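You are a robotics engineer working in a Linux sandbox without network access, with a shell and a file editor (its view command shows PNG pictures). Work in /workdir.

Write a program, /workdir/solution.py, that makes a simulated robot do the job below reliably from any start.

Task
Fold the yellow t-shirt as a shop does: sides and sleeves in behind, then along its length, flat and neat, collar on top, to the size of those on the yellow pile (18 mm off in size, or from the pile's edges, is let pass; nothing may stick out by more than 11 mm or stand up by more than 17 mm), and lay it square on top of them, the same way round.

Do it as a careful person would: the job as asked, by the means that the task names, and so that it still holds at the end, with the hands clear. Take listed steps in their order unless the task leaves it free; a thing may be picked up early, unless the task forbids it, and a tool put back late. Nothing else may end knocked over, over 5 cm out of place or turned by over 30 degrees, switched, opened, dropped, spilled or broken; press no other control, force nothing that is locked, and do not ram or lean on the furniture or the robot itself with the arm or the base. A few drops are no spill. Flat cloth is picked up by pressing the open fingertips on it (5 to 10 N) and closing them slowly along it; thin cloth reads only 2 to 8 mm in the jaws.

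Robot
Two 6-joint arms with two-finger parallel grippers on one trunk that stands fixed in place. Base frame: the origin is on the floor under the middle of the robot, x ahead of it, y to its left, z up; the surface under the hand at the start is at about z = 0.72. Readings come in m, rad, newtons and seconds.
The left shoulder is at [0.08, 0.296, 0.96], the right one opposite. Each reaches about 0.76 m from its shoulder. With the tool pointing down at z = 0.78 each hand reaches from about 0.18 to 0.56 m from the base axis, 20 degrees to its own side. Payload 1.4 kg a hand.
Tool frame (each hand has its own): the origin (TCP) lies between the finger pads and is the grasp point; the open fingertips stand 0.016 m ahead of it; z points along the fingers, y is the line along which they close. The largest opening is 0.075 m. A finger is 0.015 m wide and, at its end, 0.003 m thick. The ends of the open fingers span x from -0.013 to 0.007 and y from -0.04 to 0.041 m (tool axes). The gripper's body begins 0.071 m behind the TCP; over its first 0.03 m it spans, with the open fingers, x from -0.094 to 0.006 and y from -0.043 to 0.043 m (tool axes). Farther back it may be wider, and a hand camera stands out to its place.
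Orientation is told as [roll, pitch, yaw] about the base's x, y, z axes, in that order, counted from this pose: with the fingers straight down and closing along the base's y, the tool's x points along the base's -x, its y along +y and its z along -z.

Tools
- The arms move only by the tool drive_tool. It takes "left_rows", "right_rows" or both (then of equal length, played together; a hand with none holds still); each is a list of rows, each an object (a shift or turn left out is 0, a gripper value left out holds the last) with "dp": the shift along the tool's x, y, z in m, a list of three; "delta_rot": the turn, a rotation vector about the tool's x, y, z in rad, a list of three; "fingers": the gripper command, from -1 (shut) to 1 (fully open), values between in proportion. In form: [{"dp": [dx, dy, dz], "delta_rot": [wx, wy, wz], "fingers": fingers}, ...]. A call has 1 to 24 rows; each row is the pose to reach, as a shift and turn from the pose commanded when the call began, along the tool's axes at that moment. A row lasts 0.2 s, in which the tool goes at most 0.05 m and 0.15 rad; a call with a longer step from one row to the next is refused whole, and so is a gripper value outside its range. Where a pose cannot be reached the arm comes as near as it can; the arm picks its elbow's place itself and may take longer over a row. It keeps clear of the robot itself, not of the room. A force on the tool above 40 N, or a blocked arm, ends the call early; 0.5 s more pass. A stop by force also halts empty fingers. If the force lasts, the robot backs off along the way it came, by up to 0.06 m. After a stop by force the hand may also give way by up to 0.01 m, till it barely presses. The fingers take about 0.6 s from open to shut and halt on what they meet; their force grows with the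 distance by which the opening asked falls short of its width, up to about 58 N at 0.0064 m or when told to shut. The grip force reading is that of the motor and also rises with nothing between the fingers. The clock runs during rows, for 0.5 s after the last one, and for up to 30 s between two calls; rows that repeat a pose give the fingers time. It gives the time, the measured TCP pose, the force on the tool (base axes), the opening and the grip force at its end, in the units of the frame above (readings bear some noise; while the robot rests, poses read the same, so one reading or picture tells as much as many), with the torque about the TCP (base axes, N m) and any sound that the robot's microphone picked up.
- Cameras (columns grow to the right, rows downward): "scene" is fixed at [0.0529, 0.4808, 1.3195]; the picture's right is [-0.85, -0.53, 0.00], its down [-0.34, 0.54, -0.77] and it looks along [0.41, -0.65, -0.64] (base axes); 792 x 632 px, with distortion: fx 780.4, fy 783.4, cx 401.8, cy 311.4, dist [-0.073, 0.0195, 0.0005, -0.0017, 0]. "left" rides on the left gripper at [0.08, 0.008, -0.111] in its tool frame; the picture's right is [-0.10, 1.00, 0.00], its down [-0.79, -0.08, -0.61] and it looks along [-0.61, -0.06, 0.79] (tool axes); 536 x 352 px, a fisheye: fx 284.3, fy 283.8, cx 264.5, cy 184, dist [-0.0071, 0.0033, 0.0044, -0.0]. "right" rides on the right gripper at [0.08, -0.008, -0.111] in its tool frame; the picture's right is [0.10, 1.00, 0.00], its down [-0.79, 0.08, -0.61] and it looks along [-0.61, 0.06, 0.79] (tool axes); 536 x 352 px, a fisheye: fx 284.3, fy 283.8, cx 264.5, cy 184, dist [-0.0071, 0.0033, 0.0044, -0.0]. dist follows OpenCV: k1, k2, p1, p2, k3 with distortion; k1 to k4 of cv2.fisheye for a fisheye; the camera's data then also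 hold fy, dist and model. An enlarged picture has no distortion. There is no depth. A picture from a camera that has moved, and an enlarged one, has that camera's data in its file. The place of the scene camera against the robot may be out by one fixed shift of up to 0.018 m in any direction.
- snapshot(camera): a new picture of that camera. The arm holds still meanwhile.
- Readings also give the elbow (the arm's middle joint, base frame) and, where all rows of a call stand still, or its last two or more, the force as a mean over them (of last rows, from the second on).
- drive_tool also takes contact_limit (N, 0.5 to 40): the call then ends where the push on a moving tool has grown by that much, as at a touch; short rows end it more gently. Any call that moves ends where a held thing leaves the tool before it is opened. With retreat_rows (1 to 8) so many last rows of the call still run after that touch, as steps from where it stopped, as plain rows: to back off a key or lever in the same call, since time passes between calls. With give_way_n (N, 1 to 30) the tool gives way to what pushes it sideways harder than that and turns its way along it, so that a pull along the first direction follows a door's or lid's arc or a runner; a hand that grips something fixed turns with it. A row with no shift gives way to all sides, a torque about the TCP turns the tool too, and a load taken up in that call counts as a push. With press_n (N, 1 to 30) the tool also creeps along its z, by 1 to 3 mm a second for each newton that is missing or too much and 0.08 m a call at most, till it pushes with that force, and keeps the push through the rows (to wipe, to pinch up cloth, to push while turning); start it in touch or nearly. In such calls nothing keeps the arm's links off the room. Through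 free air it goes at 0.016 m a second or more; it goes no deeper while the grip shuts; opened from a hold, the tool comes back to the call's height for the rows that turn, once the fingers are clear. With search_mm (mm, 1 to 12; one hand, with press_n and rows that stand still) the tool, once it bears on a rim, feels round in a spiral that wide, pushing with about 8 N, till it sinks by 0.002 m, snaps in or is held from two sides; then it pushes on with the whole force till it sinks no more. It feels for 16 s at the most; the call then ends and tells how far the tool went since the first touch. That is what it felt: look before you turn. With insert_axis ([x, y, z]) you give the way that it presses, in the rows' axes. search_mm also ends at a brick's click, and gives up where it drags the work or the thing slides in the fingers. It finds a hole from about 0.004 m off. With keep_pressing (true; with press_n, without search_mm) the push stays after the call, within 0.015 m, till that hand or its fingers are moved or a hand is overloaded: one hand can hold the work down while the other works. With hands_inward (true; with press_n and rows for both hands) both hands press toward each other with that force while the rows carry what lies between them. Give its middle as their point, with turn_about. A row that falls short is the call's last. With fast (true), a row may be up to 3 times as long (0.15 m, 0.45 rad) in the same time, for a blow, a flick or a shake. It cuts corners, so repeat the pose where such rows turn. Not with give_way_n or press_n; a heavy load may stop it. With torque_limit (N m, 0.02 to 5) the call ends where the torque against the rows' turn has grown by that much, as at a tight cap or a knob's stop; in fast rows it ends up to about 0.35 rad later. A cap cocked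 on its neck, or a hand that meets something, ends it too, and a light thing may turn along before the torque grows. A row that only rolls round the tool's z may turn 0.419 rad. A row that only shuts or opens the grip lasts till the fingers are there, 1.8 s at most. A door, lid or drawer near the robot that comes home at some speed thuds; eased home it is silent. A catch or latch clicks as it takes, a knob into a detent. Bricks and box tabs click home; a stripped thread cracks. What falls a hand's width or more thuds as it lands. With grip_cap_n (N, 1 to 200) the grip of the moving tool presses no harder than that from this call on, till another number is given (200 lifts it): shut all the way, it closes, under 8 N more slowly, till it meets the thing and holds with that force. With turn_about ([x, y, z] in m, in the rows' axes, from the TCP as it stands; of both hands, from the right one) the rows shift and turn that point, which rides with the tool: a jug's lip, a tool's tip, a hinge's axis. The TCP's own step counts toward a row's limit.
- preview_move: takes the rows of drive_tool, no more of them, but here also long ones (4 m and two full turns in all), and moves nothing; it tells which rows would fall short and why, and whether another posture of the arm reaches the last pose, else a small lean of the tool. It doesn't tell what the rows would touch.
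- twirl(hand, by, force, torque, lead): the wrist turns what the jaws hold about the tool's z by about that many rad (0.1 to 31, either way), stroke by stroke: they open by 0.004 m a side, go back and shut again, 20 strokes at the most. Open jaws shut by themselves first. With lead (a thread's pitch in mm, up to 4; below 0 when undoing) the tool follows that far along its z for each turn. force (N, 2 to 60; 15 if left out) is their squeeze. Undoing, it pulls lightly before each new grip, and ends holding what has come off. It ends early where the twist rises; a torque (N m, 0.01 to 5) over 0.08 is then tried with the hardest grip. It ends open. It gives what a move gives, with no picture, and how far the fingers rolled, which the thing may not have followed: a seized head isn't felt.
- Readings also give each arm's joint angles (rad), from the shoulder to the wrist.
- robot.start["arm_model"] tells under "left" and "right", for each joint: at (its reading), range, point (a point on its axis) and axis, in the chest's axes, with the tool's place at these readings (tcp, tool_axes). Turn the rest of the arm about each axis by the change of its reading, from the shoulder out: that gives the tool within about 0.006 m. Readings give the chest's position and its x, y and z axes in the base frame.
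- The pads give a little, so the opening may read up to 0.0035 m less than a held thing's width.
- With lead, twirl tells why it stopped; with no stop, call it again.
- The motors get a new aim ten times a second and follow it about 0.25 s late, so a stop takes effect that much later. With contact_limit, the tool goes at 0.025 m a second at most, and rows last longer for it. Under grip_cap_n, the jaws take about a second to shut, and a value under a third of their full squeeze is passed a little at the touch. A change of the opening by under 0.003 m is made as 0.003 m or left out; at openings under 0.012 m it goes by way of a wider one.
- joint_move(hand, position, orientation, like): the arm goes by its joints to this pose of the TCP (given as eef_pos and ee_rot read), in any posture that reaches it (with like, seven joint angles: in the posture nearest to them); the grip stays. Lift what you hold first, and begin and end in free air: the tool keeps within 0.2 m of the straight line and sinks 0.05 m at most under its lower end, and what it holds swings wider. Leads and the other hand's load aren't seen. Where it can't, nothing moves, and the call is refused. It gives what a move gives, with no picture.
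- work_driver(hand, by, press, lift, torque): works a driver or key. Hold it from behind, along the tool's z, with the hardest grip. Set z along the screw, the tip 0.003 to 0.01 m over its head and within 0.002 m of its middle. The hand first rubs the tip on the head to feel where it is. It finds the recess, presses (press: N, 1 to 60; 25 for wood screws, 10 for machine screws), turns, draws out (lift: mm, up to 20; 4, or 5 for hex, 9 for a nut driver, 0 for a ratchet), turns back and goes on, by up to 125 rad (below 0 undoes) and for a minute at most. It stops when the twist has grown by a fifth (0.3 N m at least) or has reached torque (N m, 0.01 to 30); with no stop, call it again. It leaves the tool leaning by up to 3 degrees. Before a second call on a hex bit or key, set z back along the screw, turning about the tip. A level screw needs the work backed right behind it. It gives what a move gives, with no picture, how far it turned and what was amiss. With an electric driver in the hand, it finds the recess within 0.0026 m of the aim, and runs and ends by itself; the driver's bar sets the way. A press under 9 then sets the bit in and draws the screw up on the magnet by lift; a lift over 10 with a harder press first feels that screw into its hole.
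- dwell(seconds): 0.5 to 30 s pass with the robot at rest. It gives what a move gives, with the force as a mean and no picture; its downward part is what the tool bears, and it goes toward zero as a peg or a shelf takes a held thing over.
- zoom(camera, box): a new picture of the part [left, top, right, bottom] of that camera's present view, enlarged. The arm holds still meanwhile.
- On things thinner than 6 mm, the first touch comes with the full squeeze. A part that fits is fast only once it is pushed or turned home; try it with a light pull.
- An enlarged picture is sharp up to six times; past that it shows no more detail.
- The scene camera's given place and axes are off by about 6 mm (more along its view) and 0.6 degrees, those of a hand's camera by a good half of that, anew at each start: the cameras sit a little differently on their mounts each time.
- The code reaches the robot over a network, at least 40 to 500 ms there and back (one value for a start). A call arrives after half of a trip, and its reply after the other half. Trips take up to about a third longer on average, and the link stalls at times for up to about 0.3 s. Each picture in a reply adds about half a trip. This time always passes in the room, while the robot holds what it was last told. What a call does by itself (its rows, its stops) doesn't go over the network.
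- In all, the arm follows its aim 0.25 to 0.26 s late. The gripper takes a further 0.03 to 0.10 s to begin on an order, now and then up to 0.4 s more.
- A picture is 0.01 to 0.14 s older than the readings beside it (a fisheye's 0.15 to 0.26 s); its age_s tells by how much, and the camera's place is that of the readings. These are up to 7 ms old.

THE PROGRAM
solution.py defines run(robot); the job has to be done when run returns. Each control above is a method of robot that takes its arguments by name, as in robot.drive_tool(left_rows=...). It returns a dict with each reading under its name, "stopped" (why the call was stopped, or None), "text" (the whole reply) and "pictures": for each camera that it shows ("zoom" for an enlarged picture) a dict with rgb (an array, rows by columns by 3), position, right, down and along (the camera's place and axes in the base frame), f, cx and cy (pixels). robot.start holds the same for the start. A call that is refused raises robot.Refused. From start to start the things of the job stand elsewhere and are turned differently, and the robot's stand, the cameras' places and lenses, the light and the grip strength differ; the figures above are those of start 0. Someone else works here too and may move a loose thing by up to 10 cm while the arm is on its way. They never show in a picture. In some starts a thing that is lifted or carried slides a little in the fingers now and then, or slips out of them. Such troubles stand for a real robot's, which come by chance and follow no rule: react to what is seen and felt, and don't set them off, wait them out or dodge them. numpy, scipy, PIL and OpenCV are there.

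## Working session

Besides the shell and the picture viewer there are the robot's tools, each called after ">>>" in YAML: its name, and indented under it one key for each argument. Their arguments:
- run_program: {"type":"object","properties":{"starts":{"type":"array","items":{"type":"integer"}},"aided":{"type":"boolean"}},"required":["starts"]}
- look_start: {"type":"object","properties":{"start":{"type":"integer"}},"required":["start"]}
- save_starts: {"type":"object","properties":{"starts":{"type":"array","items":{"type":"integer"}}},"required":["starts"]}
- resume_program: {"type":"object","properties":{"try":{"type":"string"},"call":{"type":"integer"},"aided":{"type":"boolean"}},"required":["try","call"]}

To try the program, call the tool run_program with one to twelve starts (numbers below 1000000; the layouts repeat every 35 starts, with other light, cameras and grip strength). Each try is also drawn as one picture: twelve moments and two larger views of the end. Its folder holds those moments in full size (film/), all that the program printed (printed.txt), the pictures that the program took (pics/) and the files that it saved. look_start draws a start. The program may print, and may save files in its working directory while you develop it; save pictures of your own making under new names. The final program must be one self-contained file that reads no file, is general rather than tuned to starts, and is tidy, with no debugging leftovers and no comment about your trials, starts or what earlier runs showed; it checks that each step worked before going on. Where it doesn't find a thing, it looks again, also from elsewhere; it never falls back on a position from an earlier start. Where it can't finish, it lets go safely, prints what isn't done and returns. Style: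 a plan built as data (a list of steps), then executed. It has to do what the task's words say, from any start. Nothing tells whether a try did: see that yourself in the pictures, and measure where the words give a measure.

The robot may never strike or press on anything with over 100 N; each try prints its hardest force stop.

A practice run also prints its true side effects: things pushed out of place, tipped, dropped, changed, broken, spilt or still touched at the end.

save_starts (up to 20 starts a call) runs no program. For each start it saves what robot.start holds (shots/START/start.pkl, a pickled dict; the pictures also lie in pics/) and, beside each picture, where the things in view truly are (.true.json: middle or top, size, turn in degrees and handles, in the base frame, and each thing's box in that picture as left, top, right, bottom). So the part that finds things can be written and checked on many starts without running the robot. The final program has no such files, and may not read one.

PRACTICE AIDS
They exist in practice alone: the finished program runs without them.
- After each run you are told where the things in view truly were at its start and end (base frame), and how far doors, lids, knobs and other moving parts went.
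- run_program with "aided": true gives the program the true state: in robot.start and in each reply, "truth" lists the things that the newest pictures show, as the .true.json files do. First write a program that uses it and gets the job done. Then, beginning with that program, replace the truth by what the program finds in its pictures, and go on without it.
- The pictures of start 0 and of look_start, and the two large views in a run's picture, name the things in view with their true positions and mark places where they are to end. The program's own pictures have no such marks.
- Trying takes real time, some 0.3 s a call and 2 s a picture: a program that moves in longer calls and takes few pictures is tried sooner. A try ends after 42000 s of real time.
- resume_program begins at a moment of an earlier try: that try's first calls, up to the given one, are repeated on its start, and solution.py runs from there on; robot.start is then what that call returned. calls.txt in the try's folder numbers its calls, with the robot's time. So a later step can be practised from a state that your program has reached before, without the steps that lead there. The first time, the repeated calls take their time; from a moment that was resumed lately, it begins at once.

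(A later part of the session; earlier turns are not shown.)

View /workdir/v/all0.jpg

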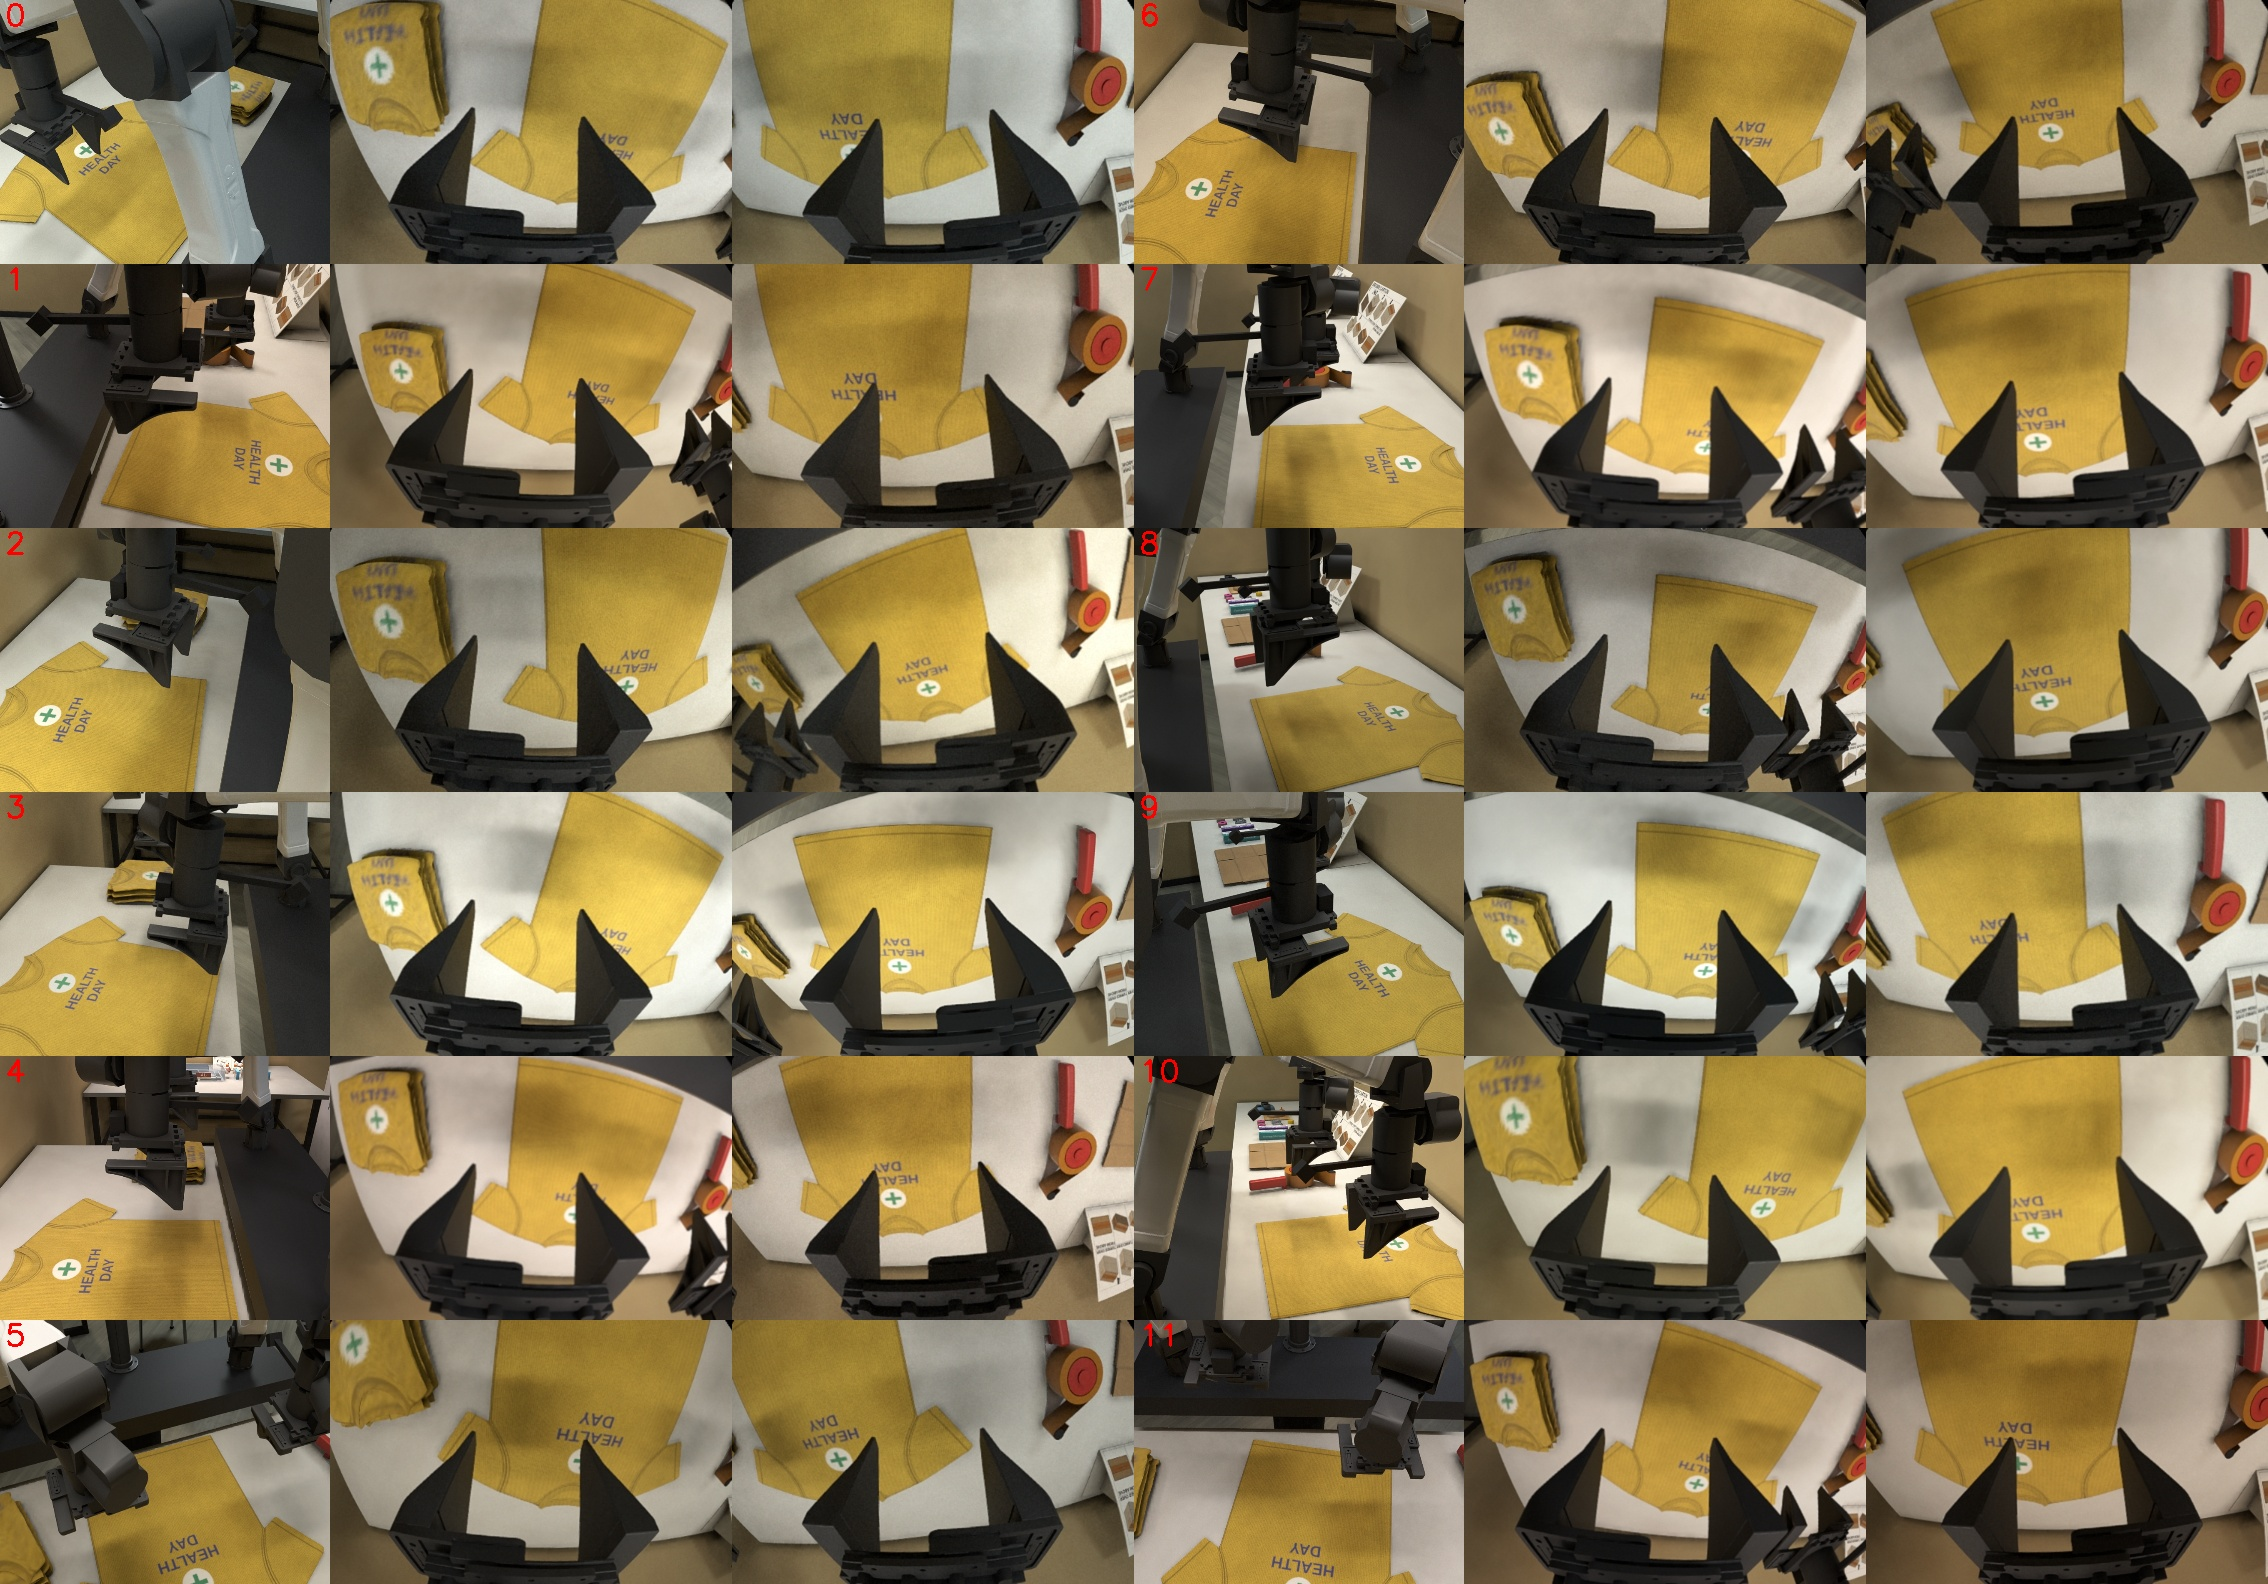

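```bash
cd /workdir; pip list 2>/dev/null | head -60; which gcc g++ cc clang; cat > kin.py <<'E'
import numpy as np, pickle
from scipy.spatial.transform import Rotation as Rot
from scipy.optimize import least_squares
R0=np.diag([-1.,1,-1])
def rv(v): return Rot.from_rotvec(v).as_matrix()
def rpy(r): return Rot.from_euler('xyz',r).as_matrix()@R0
class Chain:
    def __init__(s,m,chest=(0,0,.96)):
        s.at=np.array(m['at']);s.pt=np.array(m['point'])+chest;s.ax=np.array(m['axis']);s.tcp=np.array(m['tcp'])+chest;s.R=np.array(m['tool_axes']).T;s.rng=np.array(m['range'])
        s.ax=s.ax/np.maximum(np.linalg.norm(s.ax,axis=1,keepdims=True),1e-9)
        u,_,vt=np.linalg.svd(s.R); s.R=u@vt
    def fk(s,q,full=False):
        R=np.eye(3);t=np.zeros(3);P=[];A=[]
        for i in range(7):
            P.append(R@s.pt[i]+t);A.append(R@s.ax[i])
            Ri=rv(s.ax[i]*(q[i]-s.at[i])); t=t+R@(s.pt[i]-Ri@s.pt[i]); R=R@Ri
        if full: return R@s.tcp+t,R@s.R,np.array(P),np.array(A)
        return R@s.tcp+t,R@s.R
    def ik(s,p,R,q0=None):
        q=np.array(s.at if q0 is None else q0,float)
        for it in range(60):
            p1,R1,P,A=s.fk(q,True)
            e=np.r_[p-p1,.2*Rot.from_matrix(R@R1.T).as_rotvec()]
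            if np.linalg.norm(e)<1e-4:break
            J=np.vstack([np.cross(A,p1-P).T,.2*A.T])
            dq=J.T@np.linalg.solve(J@J.T+1e-4*np.eye(6),e)
            q=np.clip(q+dq*min(1,.4/np.abs(dq).max()),s.rng[:,0],s.rng[:,1])
        return q,np.linalg.norm(e)
if __name__=='__main__':
    for s in range(0,35,4):
        d=pickle.load(open(f'shots/{s}/start.pkl','rb')); print(s,d['chest position'],d['arm_model']['left']['point'][0],d['arm_model']['right']['point'][0])
    d=pickle.load(open('shots/0/start.pkl','rb'))
    c=Chain(d['arm_model']['left'])
    for tilt in [-20,0,15,30,45,60,90]:
        print('tilt',tilt)
        for z in [.736,.8,.9,1.0,1.1,1.2,1.3]:
            ok=[r for r in np.arange(.04,.8,.02) if c.ik(np.array([.06+r,.3,z]),rpy([0,-np.radians(tilt),0]))[1]<1e-3]
            print('   z',z,(round(min(ok),2),round(max(ok),2)) if ok else None)
E
python3 kin.py
```

```text
0 [-0.0001, -0.0001, 0.96] [0.06, 0.3, -0.0409] [0.06, -0.3, -0.0409]
4 [-0.0001, -0.0002, 0.9599] [0.06, 0.3, -0.0409] [0.06, -0.3, -0.0409]
8 [0.0, -0.0001, 0.96] [0.06, 0.3, -0.0409] [0.06, -0.3, -0.0409]
12 [0.0001, 0.0, 0.9599] [0.06, 0.3, -0.0409] [0.06, -0.3, -0.0409]
16 [0.0, -0.0, 0.9601] [0.06, 0.3, -0.0409] [0.06, -0.3, -0.0409]
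20 [-0.0, 0.0001, 0.9598] [0.06, 0.3, -0.0409] [0.06, -0.3, -0.0409]
24 [0.0001, 0.0002, 0.96] [0.06, 0.3, -0.0409] [0.06, -0.3, -0.0409]
28 [-0.0001, 0.0, 0.9602] [0.06, 0.3, -0.0409] [0.06, -0.3, -0.0409]
32 [-0.0001, 0.0002, 0.96] [0.06, 0.3, -0.0409] [0.06, -0.3, -0.0409]
tilt -20
   z 0.736 (np.float64(0.04), np.float64(0.4))
   z 0.8 (np.float64(0.04), np.float64(0.38))
   z 0.9 (np.float64(0.04), np.float64(0.32))
   z 1.0 None
   z 1.1 None
   z 1.2 None
   z 1.3 None
tilt 0
   z 0.736 (np.float64(0.06), np.float64(0.48))
   z 0.8 (np.float64(0.04), np.float64(0.48))
   z 0.9 (np.float64(0.04), np.float64(0.44))
   z 1.0 (np.float64(0.1), np.float64(0.34))
   z 1.1 None
   z 1.2 None
   z 1.3 None
tilt 15
   z 0.736 (np.float64(0.14), np.float64(0.54))
   z 0.8 (np.float64(0.06), np.float64(0.54))
   z 0.9 (np.float64(0.04), np.float64(0.52))
   z 1.0 (np.float64(0.08), np.float64(0.46))
   z 1.1 None
   z 1.2 None
   z 1.3 None
tilt 30
   z 0.736 (np.float64(0.2), np.float64(0.6))
   z 0.8 (np.float64(0.16), np.float64(0.6))
   z 0.9 (np.float64(0.04), np.float64(0.58))
   z 1.0 (np.float64(0.06), np.float64(0.54))
   z 1.1 (np.float64(0.12), np.float64(0.46))
   z 1.2 None
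   z 1.3 None
tilt 45
   z 0.736 (np.float64(0.24), np.float64(0.66))
   z 0.8 (np.float64(0.24), np.float64(0.66))
   z 0.9 (np.float64(0.12), np.float64(0.64))
   z 1.0 (np.float64(0.04), np.float64(0.6))
   z 1.1 (np.float64(0.08), np.float64(0.54))
   z 1.2 (np.float64(0.18), np.float64(0.42))
   z 1.3 None
tilt 60
   z 0.736 (np.float64(0.34), np.float64(0.7))
   z 0.8 (np.float64(0.3), np.float64(0.72))
   z 0.9 (np.float64(0.18), np.float64(0.7))
   z 1.0 (np.float64(0.12), np.float64(0.68))
   z 1.1 (np.float64(0.04), np.float64(0.62))
   z 1.2 (np.float64(0.08), np.float64(0.52))
   z 1.3 (np.float64(0.24), np.float64(0.32))
tilt 90
   z 0.736 (np.float64(0.6), np.float64(0.74))
   z 0.8 (np.float64(0.56), np.float64(0.76))
   z 0.9 (np.float64(0.48), np.float64(0.76))
   z 1.0 (np.float64(0.24), np.float64(0.76))
   z 1.1 (np.float64(0.18), np.float64(0.74))
   z 1.2 (np.float64(0.04), np.float64(0.68))
   z 1.3 (np.float64(0.04), np.float64(0.6))which: no gcc in (/usr/local/sbin:/usr/local/bin:/usr/sbin:/usr/bin:/sbin:/bin)
which: no g++ in (/usr/local/sbin:/usr/local/bin:/usr/sbin:/usr/bin:/sbin:/bin)
which: no cc in (/usr/local/sbin:/usr/local/bin:/usr/sbin:/usr/bin:/sbin:/bin)
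which: no clang in (/usr/local/sbin:/usr/local/bin:/usr/sbin:/usr/bin:/sbin:/bin)
```

```bash
cd /workdir; cat > lib0.py <<'E'
import numpy as np, pickle, time
from scipy.spatial.transform import Rotation as Rot
R0=np.diag([-1.,1,-1])
def rv(v): return Rot.from_rotvec(v).as_matrix()
def lg(R): return Rot.from_matrix(R).as_rotvec()
def rpy(r): return Rot.from_euler('xyz',r).as_matrix()@R0
BASE={'left':np.array([.06,.3]),'right':np.array([.06,-.3])}
def ori(yaw=0,tilt=0,az=None):
    """yaw of the closing line (deg); lean of the fingers (deg) towards azimuth az"""
    y=np.radians(yaw); a=y if az is None else np.radians(az)
    return rv(np.radians(tilt)*np.array([np.sin(a),-np.cos(a),0]))@rv([0,0,y])@R0
class Bot:
    def __init__(s,robot):
        s.r=robot; s.last=robot.start; s.log=[]; s.t0=time.time()
        s.cmd={h:s.pose(h) for h in BASE}; s.rec('start',robot.start)
    def pose(s,h): return np.array(s.last[h+'_eef_pos']),rpy(s.last[h+'_ee_rot'])
    def rec(s,tag,r,**kw):
        d={k:v for k,v in r.items()}; d['tag']=tag; d['cmd']={h:(c[0].copy(),c[1].copy()) for h,c in s.cmd.items()}; d.update(kw); s.log.append(d)
    def save(s): pickle.dump(s.log,open('log.pkl','wb'))
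    def show(s,tag,hs):
        r=s.last
        print(f"{tag} t={r['clock']:.1f} real={time.time()-s.t0:.0f} stop={r['stopped']}")
        for h in hs:
            print('    ',h,'pos',r[h+'_eef_pos'],'err',np.round((s.pose(h)[0]-s.cmd[h][0])*1e3,1),'rerr',np.round(np.degrees(lg(s.pose(h)[1]@s.cmd[h][1].T)),1),'F',r[h+'_force'],'open',r[h+'_opening'],r[h+'_grip_force'])
    def rows(s,paths,tag='',**kw):
        a={}
        for h,path in paths.items():
            p0,Rc=s.cmd[h]; rows=[]
            for p,R,f in path:
                row={'dp':list(map(float,Rc.T@(p-p0))),'delta_rot':list(map(float,lg(Rc.T@R)))}
                if f is not None: row['fingers']=float(f)
                rows.append(row)
            a[h+'_rows']=rows
        r=s.r.drive_tool(**a,**kw); s.last=r
        for h,path in paths.items(): s.cmd[h]=(np.array(path[-1][0]),path[-1][1])
        s.rec(tag,r); s.show(tag,paths)
        if r['stopped']:
            print(r['text'].split('\n')[0:3])
            for h in paths: s.cmd[h]=s.pose(h)
        return r
    def go(s,tag='',step=.035,f=None,**t):
        kw={k:t.pop(k) for k in list(t) if k not in BASE}
        n=1
        for h,(p,R) in t.items():
            n=max(n,np.linalg.norm(np.array(p)-s.cmd[h][0])/step,np.linalg.norm(lg(R@s.cmd[h][1].T))/.13)
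        n=int(np.ceil(n)); paths={}
        for h,(p,R) in t.items():
            p0,Ra=s.cmd[h]; w=lg(R@Ra.T)
            paths[h]=[(p0+(np.array(p)-p0)*k/n,rv(w*k/n)@Ra,f) for k in range(1,n+1)]
        for i in range(0,n,24):
            r=s.rows({h:q[i:i+24] for h,q in paths.items()},tag,**kw)
            if r['stopped']:break
        return r
    def snap(s,cam,tag=''):
        r=s.r.snapshot(camera=cam); s.rec('snap '+tag,{**s.last,**r}); return r
E
cat > e1.py <<'E'
def run(robot):
    b=Bot(robot)
    r=b.go('v1',left=([.35,.2,1.05],ori(0,15)),right=([.35,-.2,1.05],ori(0,15)))
    print(r.keys(),r['pictures'].keys()); print(r['text'])
    r=b.snap('left'); print(r.keys()); print(r['text']); print('real',time.time()-b.t0)
    b.snap('right');b.snap('scene')
    b.go('v2',left=([.3,.15,1.0],ori(0,0)),right=([.3,-.25,1.0],ori(0,0)))
    b.snap('left');b.snap('right')
    b.go('v3',left=([.3,.2,.85],ori(0,0)),right=([.3,-.1,.85],ori(0,0)))
    b.snap('left');b.snap('right')
    b.go('v4',left=([.25,.2,.76],ori(0,0)),right=([.23,-.06,.76],ori(0,0)))
    b.snap('left');b.snap('right')
    r=b.go('down',left=([.25,.2,.73],ori(0,0)),contact_limit=4); print(r['text'])
    r=b.rows({'left':[(*b.cmd['left'],1)]*5},'press',press_n=7); print(r['text'])
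    b.snap('left')
    r=b.rows({'left':[(*b.cmd['left'],f) for f in np.linspace(.9,-1,12)]},'close',press_n=7); print(r['text'])
    b.snap('left')
    p,R=b.cmd['left']
    b.go('lift',left=(p+[0,0,.05],R));b.snap('left');b.snap('right');b.snap('scene')
    b.go('lift',left=(p+[0.03,-.03,.15],R));b.snap('left');b.snap('right');b.snap('scene')
    b.go('fold',left=(p+[0.2,-.15,.05],R));b.snap('left');b.snap('right');b.snap('scene')
    b.go('open',left=(p+[0.2,-.15,.05],R),f=1)
    b.go('up',left=([.3,.15,1.0],ori(0,0)),right=([.3,-.15,1.0],ori(0,0)))
    b.snap('left');b.snap('right');b.snap('scene')
    b.save()
E
cat lib0.py e1.py > solution.py
```

```text
(no output)
```

>>> run_program:
  starts: [0]
  aided: true

```text
start 0: the program ran to its end; ended at 22 s after 35 calls; force stops 0; side effects: none; picture: runs/004_start0/film.png
truly, at the start (base frame, m): yellow t-shirt middle [0.469, 0.071, 0.722], its own corners (two of the hem, then the upper outer ends) [[0.224, 0.273, 0.722], [0.196, -0.09, 0.723], [0.574, -0.212, 0.723], [0.617, 0.335, 0.723]], the middle of its top edge [0.692, 0.054, 0.722], 100% lying open; folded yellow t-shirt middle [0.345, -0.345, 0.772], turned -93.0 degrees; folded yellow t-shirt middle [0.354, -0.349, 0.751], turned -92.0 degrees; folded yellow t-shirt middle [0.348, -0.345, 0.73], turned -95.0 degrees; red tape gun middle [0.364, 0.514, 0.749], turned 10.0 degrees
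truly, at the end (base frame, m): yellow t-shirt middle [0.469, 0.071, 0.722], its own corners (two of the hem, then the upper outer ends) [[0.224, 0.273, 0.722], [0.196, -0.09, 0.723], [0.574, -0.212, 0.723], [0.617, 0.335, 0.723]], the middle of its top edge [0.692, 0.054, 0.722], 100% lying open; folded yellow t-shirt middle [0.345, -0.345, 0.772], turned -93.0 degrees; folded yellow t-shirt middle [0.354, -0.349, 0.751], turned -92.0 degrees; folded yellow t-shirt middle [0.348, -0.345, 0.73], turned -95.0 degrees
ow: [0.1659, 0.2552, 1.2059]
left hand out of reach, approached as far as the arm can: row 1 (row 1: the arm would meet the robot's body; short by 0.0 m and 0.0 rad)
right_eef_pos: [0.2301, -0.0627, 0.7636]
right_ee_rot: [0.002, 0.003, 0.0]
right_force: [-0.3, -0.4, -0.1]
right_torque: [0.02, 0.03, 0.02]
right_opening: 0.075
right_grip_force: 0.0
right_joint angles: [0.836, 0.513, 0.0, 2.128, 0.503, 1.567, 0.834]
right_elbow: [0.16, -0.189, 1.1899]
left joints allow a turn about the tool's z of: [1.745, -1.745]
chest position: [-0.0001, -0.0001, 0.96]
chest axes: [[1.0, 0.0, 0.0], [0.0, 1.0, 0.0], [0.0, 0.0, 1.0]]
close t=11.2 real=42 stop=None
     left pos [0.2486, 0.2032, 0.7542] err [-1.4  3.2 24.2] rerr [ 0.2  0.2 -0.1] F [0.2, 0.2, 0.0] open 0.0711 0.0
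clock: 11.2
left_eef_pos: [0.2486, 0.2032, 0.7542]
left_ee_rot: [0.003, 0.004, -0.002]
left_force: [0.2, 0.2, 0.0]
left_torque: [0.0, 0.0, -0.01]
left_opening: 0.0711
left_grip_force: 0.0
left_joint angles: [0.396, 0.372, 0.0, 2.435, 0.339, 1.574, 0.394]
left_elbow: [0.1669, 0.255, 1.2059]
left hand out of reach, approached as far as the arm can: row 1 (row 1: the arm would meet the robot's body; short by 0.0 m and 0.0 rad)
right_eef_pos: [0.2301, -0.0627, 0.7636]
right_ee_rot: [0.002, 0.003, 0.0]
right_force: [-0.3, -0.6, 1.9]
right_torque: [0.0, 0.06, 0.03]
right_opening: 0.075
right_grip_force: 0.1
right_joint angles: [0.836, 0.513, 0.0, 2.128, 0.503, 1.567, 0.834]
right_elbow: [0.16, -0.189, 1.1899]
left joints allow a turn about the tool's z of: [1.745, -1.745]
chest position: [-0.0001, -0.0001, 0.96]
chest axes: [[1.0, 0.0, 0.0], [0.0, 1.0, 0.0], [0.0, 0.0, 1.0]]
lift t=12.4 real=47 stop=None
     left pos [0.25, 0.2049, 0.8016] err [ 0.   4.9 21.6] rerr [ 0.3  0.2 -0. ] F [0.1, 0.0, -2.3] open 0.0711 0.1
lift t=14.4 real=57 stop=None
     left pos [0.2803, 0.1726, 0.9046] err [ 0.3  2.6 24.6] rerr [ 0.2  0.1 -0.2] F [-3.1, 1.6, -0.6] open 0.0711 0.1
fold t=17.1 real=68 stop=None
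     left pos [0.4504, 0.0517, 0.8046] err [ 0.4  1.7 24.6] rerr [-0.  -0.  -0.2] F [-6.4, 3.3, 1.4] open 0.0711 0.1
open t=19.0 real=76 stop=None
     left pos [0.4493, 0.0522, 0.8033] err [-0.7  2.2 23.3] rerr [ 0.1  0.1 -0.3] F [3.4, -1.3, -1.3] open 0.075 0.1
up t=21.4 real=82 stop=None
     left pos [0.2989, 0.1522, 1.0236] err [-1.1  2.2 23.6] rerr [ 0.1 -0.1  0. ] F [2.7, -2.3, 2.0] open 0.075 0.1
     right pos [0.299, -0.1514, 0.999] err [-1.  -1.4 -1. ] rerr [ 0.   0.1 -0.2] F [-4.0, -0.3, -2.2] open 0.075 0.1
```

```bash
cd /workdir; ls -R runs/004_start0 | head -80; cat runs/004_start0/calls.txt | cut -c1-200 | head -40; head -120 runs/004_start0/printed.txt | cut -c1-400
```

```text
runs/004_start0:
calls.txt
film
film.png
log.pkl
pics
printed.txt
solution.py

runs/004_start0/film:
00_0s.png
01_2s.png
02_2s.png
03_8s.png
04_13s.png
05_13s.png
06_13s.png
07_15s.png
08_18s.png
09_22s.png
10_22s.png
11_22s.png

runs/004_start0/pics:
000_left.json
000_left.png
000_right.json
000_right.png
000_scene.json
000_scene.png
002_left.json
002_left.png
003_right.json
003_right.png
004_scene.json
004_scene.png
006_left.json
006_left.png
007_right.json
007_right.png
009_left.json
009_left.png
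010_right.json
010_right.png
013_left.json
013_left.png
014_right.json
014_right.png
017_left.json
017_left.png
019_left.json
019_left.png
021_left.json
021_left.png
022_right.json
022_right.png
024_scene.json
024_scene.png
026_left.json
026_left.png
027_right.json
027_right.png
028_scene.json
028_scene.png
030_left.json
030_left.png
031_right.json
031_right.png
032_scene.json
032_scene.png
035_left.json
035_left.png
036_right.json
036_right.png
037_scene.json
037_scene.png
1 1.6 s drive_tool
2 1.8 s snapshot
3 1.9 s snapshot
4 2.1 s snapshot
5 3.4 s drive_tool
6 3.5 s snapshot
7 3.7 s snapshot
8 5.8 s drive_tool
9 6.0 s snapshot
10 6.2 s snapshot
11 7.7 s drive_tool
12 7.8 s snapshot
13 8.0 s snapshot
14 8.9 s drive_tool
15 9.7 s drive_tool
16 9.8 s snapshot
17 11.2 s drive_tool
18 11.3 s snapshot
19 12.4 s drive_tool
20 12.6 s snapshot
21 12.8 s snapshot
22 12.9 s snapshot
23 14.4 s drive_tool
24 14.6 s snapshot
25 14.8 s snapshot
26 14.9 s snapshot
27 17.1 s drive_tool
28 17.2 s snapshot
29 17.4 s snapshot
30 17.6 s snapshot
31 19.0 s drive_tool
32 21.4 s drive_tool
33 21.5 s snapshot
34 21.7 s snapshot
35 21.9 s snapshot
v1 t=1.6 real=4 stop=None
     left pos [0.3505, 0.2009, 1.0477] err [ 0.5  0.9 -2.3] rerr [-0.2  0.3 -0.2] F [-0.1, 0.5, -1.8] open 0.075 0.0
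     right pos [0.3536, -0.199, 1.0497] err [ 3.6  1.  -0.3] rerr [ 0.3  0.2 -0.2] F [-0.6, 0.6, -1.7] open 0.075 0.1
dict_keys(['stopped', 'text', 'clock', 'left_eef_pos', 'left_ee_rot', 'left_force', 'left_torque', 'left_opening', 'left_grip_force', 'left_joint angles', 'left_elbow', 'right_eef_pos', 'right_ee_rot', 'right_force', 'right_torque', 'right_opening', 'right_grip_force', 'right_joint angles', 'right_elbow', "left joints allow a turn about the tool's z of", "right joints allow a turn about the tool's
clock: 1.6
left_eef_pos: [0.3505, 0.2009, 1.0477]
left_ee_rot: [-0.004, -0.257, -0.002]
left_force: [-0.1, 0.5, -1.8]
left_torque: [-0.06, -0.01, -0.02]
left_opening: 0.075
left_grip_force: 0.0
left_joint angles: [0.326, 0.099, 0.0, 1.435, 1.361, 1.649, 0.314]
left_elbow: [0.104, 0.2851, 1.223]
right_eef_pos: [0.3536, -0.199, 1.0497]
right_ee_rot: [0.006, -0.258, -0.005]
right_force: [-0.6, 0.6, -1.7]
right_torque: [0.02, -0.03, -0.01]
right_opening: 0.075
right_grip_force: 0.1
right_joint angles: [0.328, 0.113, 0.0, 1.412, 1.37, 1.649, 0.323]
right_elbow: [0.1069, -0.2841, 1.2221]
left joints allow a turn about the tool's z of: [2.443, -1.745]
right joints allow a turn about the tool's z of: [1.745, -2.443]
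chest position: [-0.0001, -0.0001, 0.96]
chest axes: [[1.0, 0.0, 0.0], [0.0, 1.0, 0.0], [0.0, 0.0, 1.0]]
dict_keys(['stopped', 'text', 'taken', 'truth', 'pictures'])
taken
real 5.212141752243042
v2 t=3.4 real=12 stop=None
     left pos [0.3001, 0.1513, 0.9998] err [ 0.1  1.3 -0.2] rerr [-0.   0.  -0.2] F [0.1, -0.5, 1.8] open 0.075 0.0
     right pos [0.3013, -0.251, 1.0016] err [ 1.3 -1.   1.6] rerr [-0.2 -0.1 -0.2] F [0.5, -0.1, 0.5] open 0.075 0.0
v3 t=5.8 real=22 stop=None
     left pos [0.3007, 0.2024, 0.8504] err [0.7 2.4 0.4] rerr [0.2 0.  0.1] F [0.2, -0.3, 1.0] open 0.075 0.0
     right pos [0.2985, -0.0999, 0.8513] err [-1.5  0.1  1.3] rerr [0.  0.1 0. ] F [-2.3, -2.4, 1.1] open 0.075 0.1
v4 t=7.7 real=28 stop=None
     left pos [0.2487, 0.203, 0.7613] err [-1.3  3.   1.3] rerr [ 0.2  0.1 -0.1] F [0.0, 0.4, 2.5] open 0.075 0.1
     right pos [0.2302, -0.0625, 0.7636] err [ 0.2 -2.5  3.6] rerr [ 0.1  0.2 -0. ] F [-0.1, -0.1, 1.4] open 0.075 0.1
down t=8.9 real=35 stop=None
     left pos [0.2488, 0.2028, 0.7548] err [-1.2  2.8 24.8] rerr [ 0.2  0.1 -0.1] F [-0.1, 0.1, 1.2] open 0.075 0.0
clock: 8.9
left_eef_pos: [0.2488, 0.2028, 0.7548]
left_ee_rot: [0.003, 0.002, -0.002]
left_force: [-0.1, 0.1, 1.2]
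left_torque: [0.03, 0.02, -0.01]
left_opening: 0.075
left_grip_force: 0.0
left_joint angles: [0.396, 0.368, 0.0, 2.435, 0.34, 1.573, 0.394]
left_elbow: [0.1659, 0.2552, 1.2059]
left hand out of reach, approached as far as the arm can: row 1 (row 1: the arm would meet the robot's body; short by 0.024 m and 0.0 rad)
right_eef_pos: [0.2301, -0.0626, 0.7636]
right_ee_rot: [0.002, 0.003, 0.0]
right_force: [-1.0, 0.4, 1.0]
right_torque: [0.01, 0.0, -0.04]
right_opening: 0.075
right_grip_force: 0.1
right_joint angles: [0.836, 0.513, 0.0, 2.128, 0.503, 1.567, 0.834]
right_elbow: [0.16, -0.189, 1.1899]
left joints allow a turn about the tool's z of: [1.745, -1.745]
chest position: [-0.0001, -0.0001, 0.96]
chest axes: [[1.0, 0.0, 0.0], [0.0, 1.0, 0.0], [0.0, 0.0, 1.0]]
press t=9.7 real=37 stop=None
     left pos [0.2487, 0.2028, 0.7549] err [-1.3  2.8 24.9] rerr [ 0.2  0.1 -0.1] F [-0.9, -0.2, 1.1] open 0.075 0.1
clock: 9.7
left_eef_pos: [0.2487, 0.2028, 0.7549]
left_ee_rot: [0.003, 0.002, -0.002]
left_force: [-0.9, -0.2, 1.1]
left_torque: [0.01, 0.02, -0.02]
left_opening: 0.075
left_grip_force: 0.1
left_joint angles: [0.396, 0.368, 0.0, 2.435, 0.342, 1.573, 0.394]
left_elbow: [0.1659, 0.2552, 1.2059]
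left hand out of reach, approached as far as the arm can: row 1 (row 1: the arm would meet the robot's body; short by 0.0 m and 0.0 rad)
right_eef_pos: [0.2301, -0.0627, 0.7636]
right_ee_rot: [0.002, 0.003, 0.0]
right_force: [-0.3, -0.4, -0.1]
right_torque: [0.02, 0.03, 0.02]
right_opening: 0.075
right_grip_force: 0.0
right_joint angles: [0.836, 0.513, 0.0, 2.128, 0.503, 1.567, 0.834]
right_elbow: [0.16, -0.189, 1.1899]
left joints allow a turn about the tool's z of: [1.745, -1.745]
chest position: [-0.0001, -0.0001, 0.96]
chest axes: [[1.0, 0.0, 0.0], [0.0, 1.0, 0.0], [0.0, 0.0, 1.0]]
close t=11.2 real=42 stop=None
     left pos [0.2486, 0.2032, 0.7542] err [-1.4  3.2 24.2] rerr [ 0.2  0.2 -0.1] F [0.2, 0.2, 0.0] open 0.0711 0.0
clock: 11.2
left_eef_pos: [0.2486, 0.2032, 0.7542]
left_ee_rot: [0.003, 0.004, -0.002]
left_force: [0.2, 0.2, 0.0]
left_torque: [0.0, 0.0, -0.01]
left_opening: 0.0711
left_grip_force: 0.0
left_joint angles: [0.396, 0.372, 0.0, 2.435, 0.339, 1.574, 0.394]
left_elbow: [0.1669, 0.255, 1.2059]
left hand out of reach, approached as far as the arm can: row 1 (row 1: the arm would meet the robot's body; short by 0.0 m and 0.0 rad)
right_eef_pos: [0.2301, -0.0627, 0.7636]
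right_ee_rot: [0.002, 0.003, 0.0]
right_force: [-0.3, -0.6, 1.9]
right_torque: [0.0, 0.06, 0.03]
right_opening: 0.075
right_grip_force: 0.1
right_joint angles: [0.836, 0.513, 0.0, 2.128, 0.503, 1.567, 0.834]
right_elbow: [0.16, -0.189, 1.1899]
left joints allow a turn about the tool's z of: [1.745, -1.745]
chest position: [-0.0001, -0.0001, 0.96]
chest axes: [[1.0, 0.0, 0.0], [0.0, 1.0, 0.0], [0.0, 0.0, 1.0]]
lift t=12.4 real=47 stop=None
     left pos [0.25, 0.2049, 0.8016] err [ 0.   4.9 21.6] rerr [ 0.3  0.2 -0. ] F [0.1, 0.0, -2.3] open 0.0711 0.1
lift t=14.4 real=57 stop=None
     left pos [0.2803, 0.1726, 0.9046] err [ 0.3  2.6 24.6] rerr [ 0.2  0.1 -0.2] F [-3.1, 1.6, -0.6] open 0.0711 0.1
fold t=17.1 real=68 stop=None
     left pos [0.4504, 0.0517, 0.8046] err [ 0.4  1.7 24.6] rerr [-0.  -0.  -0.2] F [-6.4, 3.3, 1.4] open 0.0711 0.1
open t=19.0 real=76 stop=None
     left pos [0.4493, 0.0522, 0.8033] err [-0.7  2.2 23.3] rerr [ 0.1  0.1 -0.3] F [3.4, -1.3, -1.3] open 0.075 0.1
up t=21.4 real=82 stop=None
     left pos [0.2989, 0.1522, 1.0236] err [-1.1  2.2 23.6] rerr [ 0.1 -0.1  0. ] F [2.7, -2.3, 2.0] open 0.075 0.1
     right pos [0.299, -0.1514, 0.999] err [-1.  -1.4 -1. ] rerr [ 0.   0.1 -0.2] F [-4.0, -0.3, -2.2] open 0.075 0.1
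```

View /workdir/runs/004_start0/film.png

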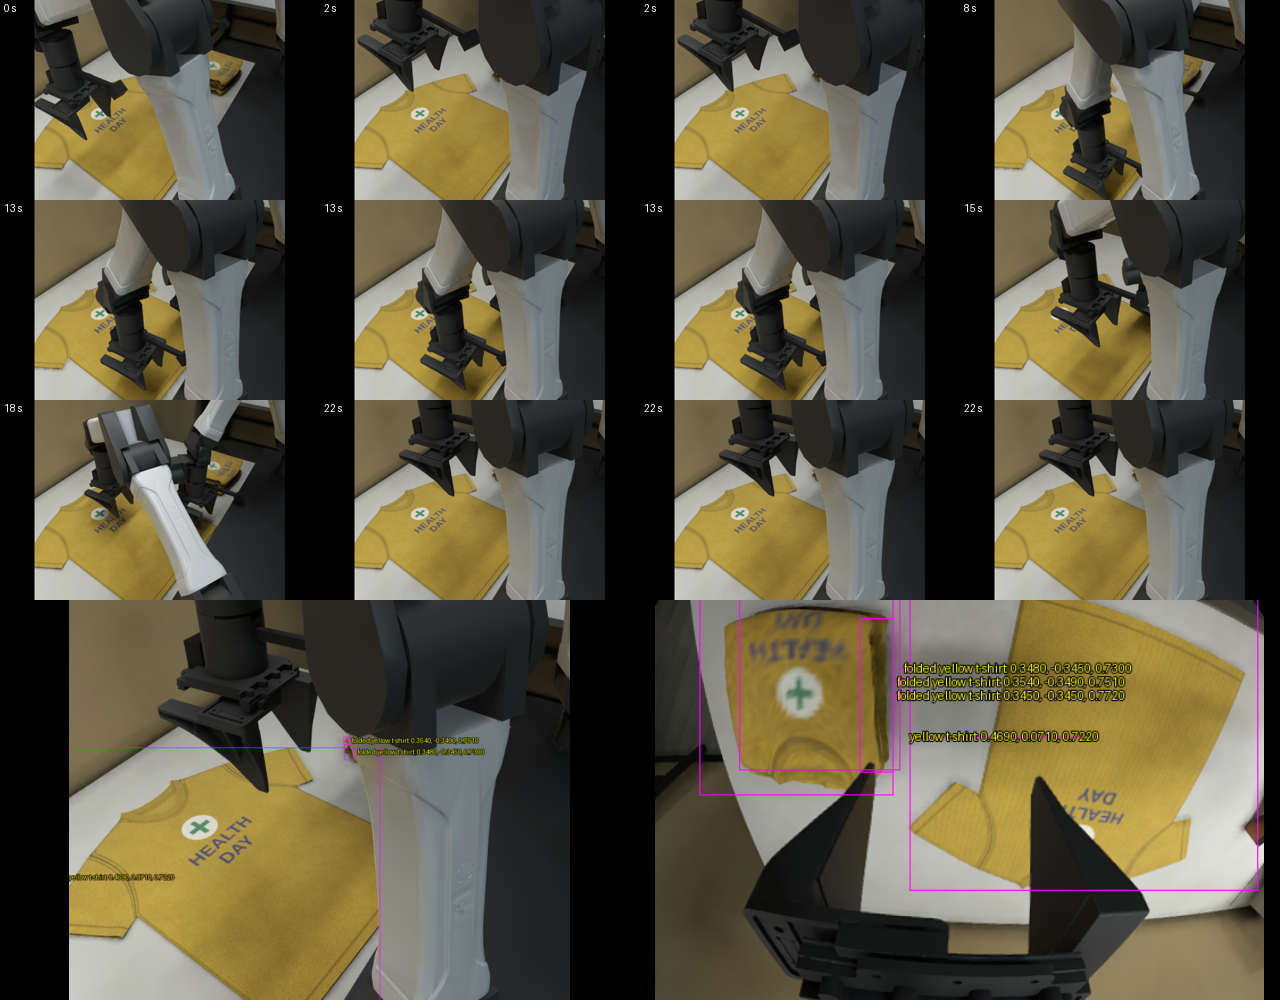

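```bash
cd /workdir; cat > mont.py <<'E'
import sys,glob,cv2,numpy as np,os
def mont(files,out,cols=4,w=536,h=352):
    ims=[]
    for f in files:
        im=cv2.imread(f); s=min(w/im.shape[1],h/im.shape[0]); im=cv2.resize(im,None,fx=s,fy=s,interpolation=cv2.INTER_AREA if s<1 else cv2.INTER_CUBIC)
        if 'left' in os.path.basename(f) or 'right' in os.path.basename(f): im=im[::-1,::-1]
        c=np.zeros((h,w,3),np.uint8); c[:im.shape[0],:im.shape[1]]=im[:h,:w]
        cv2.putText(c,os.path.basename(f)[:-4],(4,16),0,.55,(0,0,255),2); ims.append(c)
    while len(ims)%cols: ims.append(ims[0]*0)
    cv2.imwrite(out,np.vstack([np.hstack(ims[i:i+cols]) for i in range(0,len(ims),cols)]))
if __name__=='__main__':
    d=sys.argv[1]; pat=sys.argv[2] if len(sys.argv)>2 else '*'; a=int(sys.argv[3]) if len(sys.argv)>3 else 0; b=int(sys.argv[4]) if len(sys.argv)>4 else 9999
    cols=int(sys.argv[5]) if len(sys.argv)>5 else 3
    fs=sorted(f for p in pat.split(',') for f in glob.glob(f'{d}/pics/*{p}*.png') if a<=int(os.path.basename(f).split('_')[0])<=b)
    print(len(fs)); mont(fs[:24],'v/m.jpg',cols)
E
python3 mont.py runs/004_start0 '*' 2 19
```

```text
11
```

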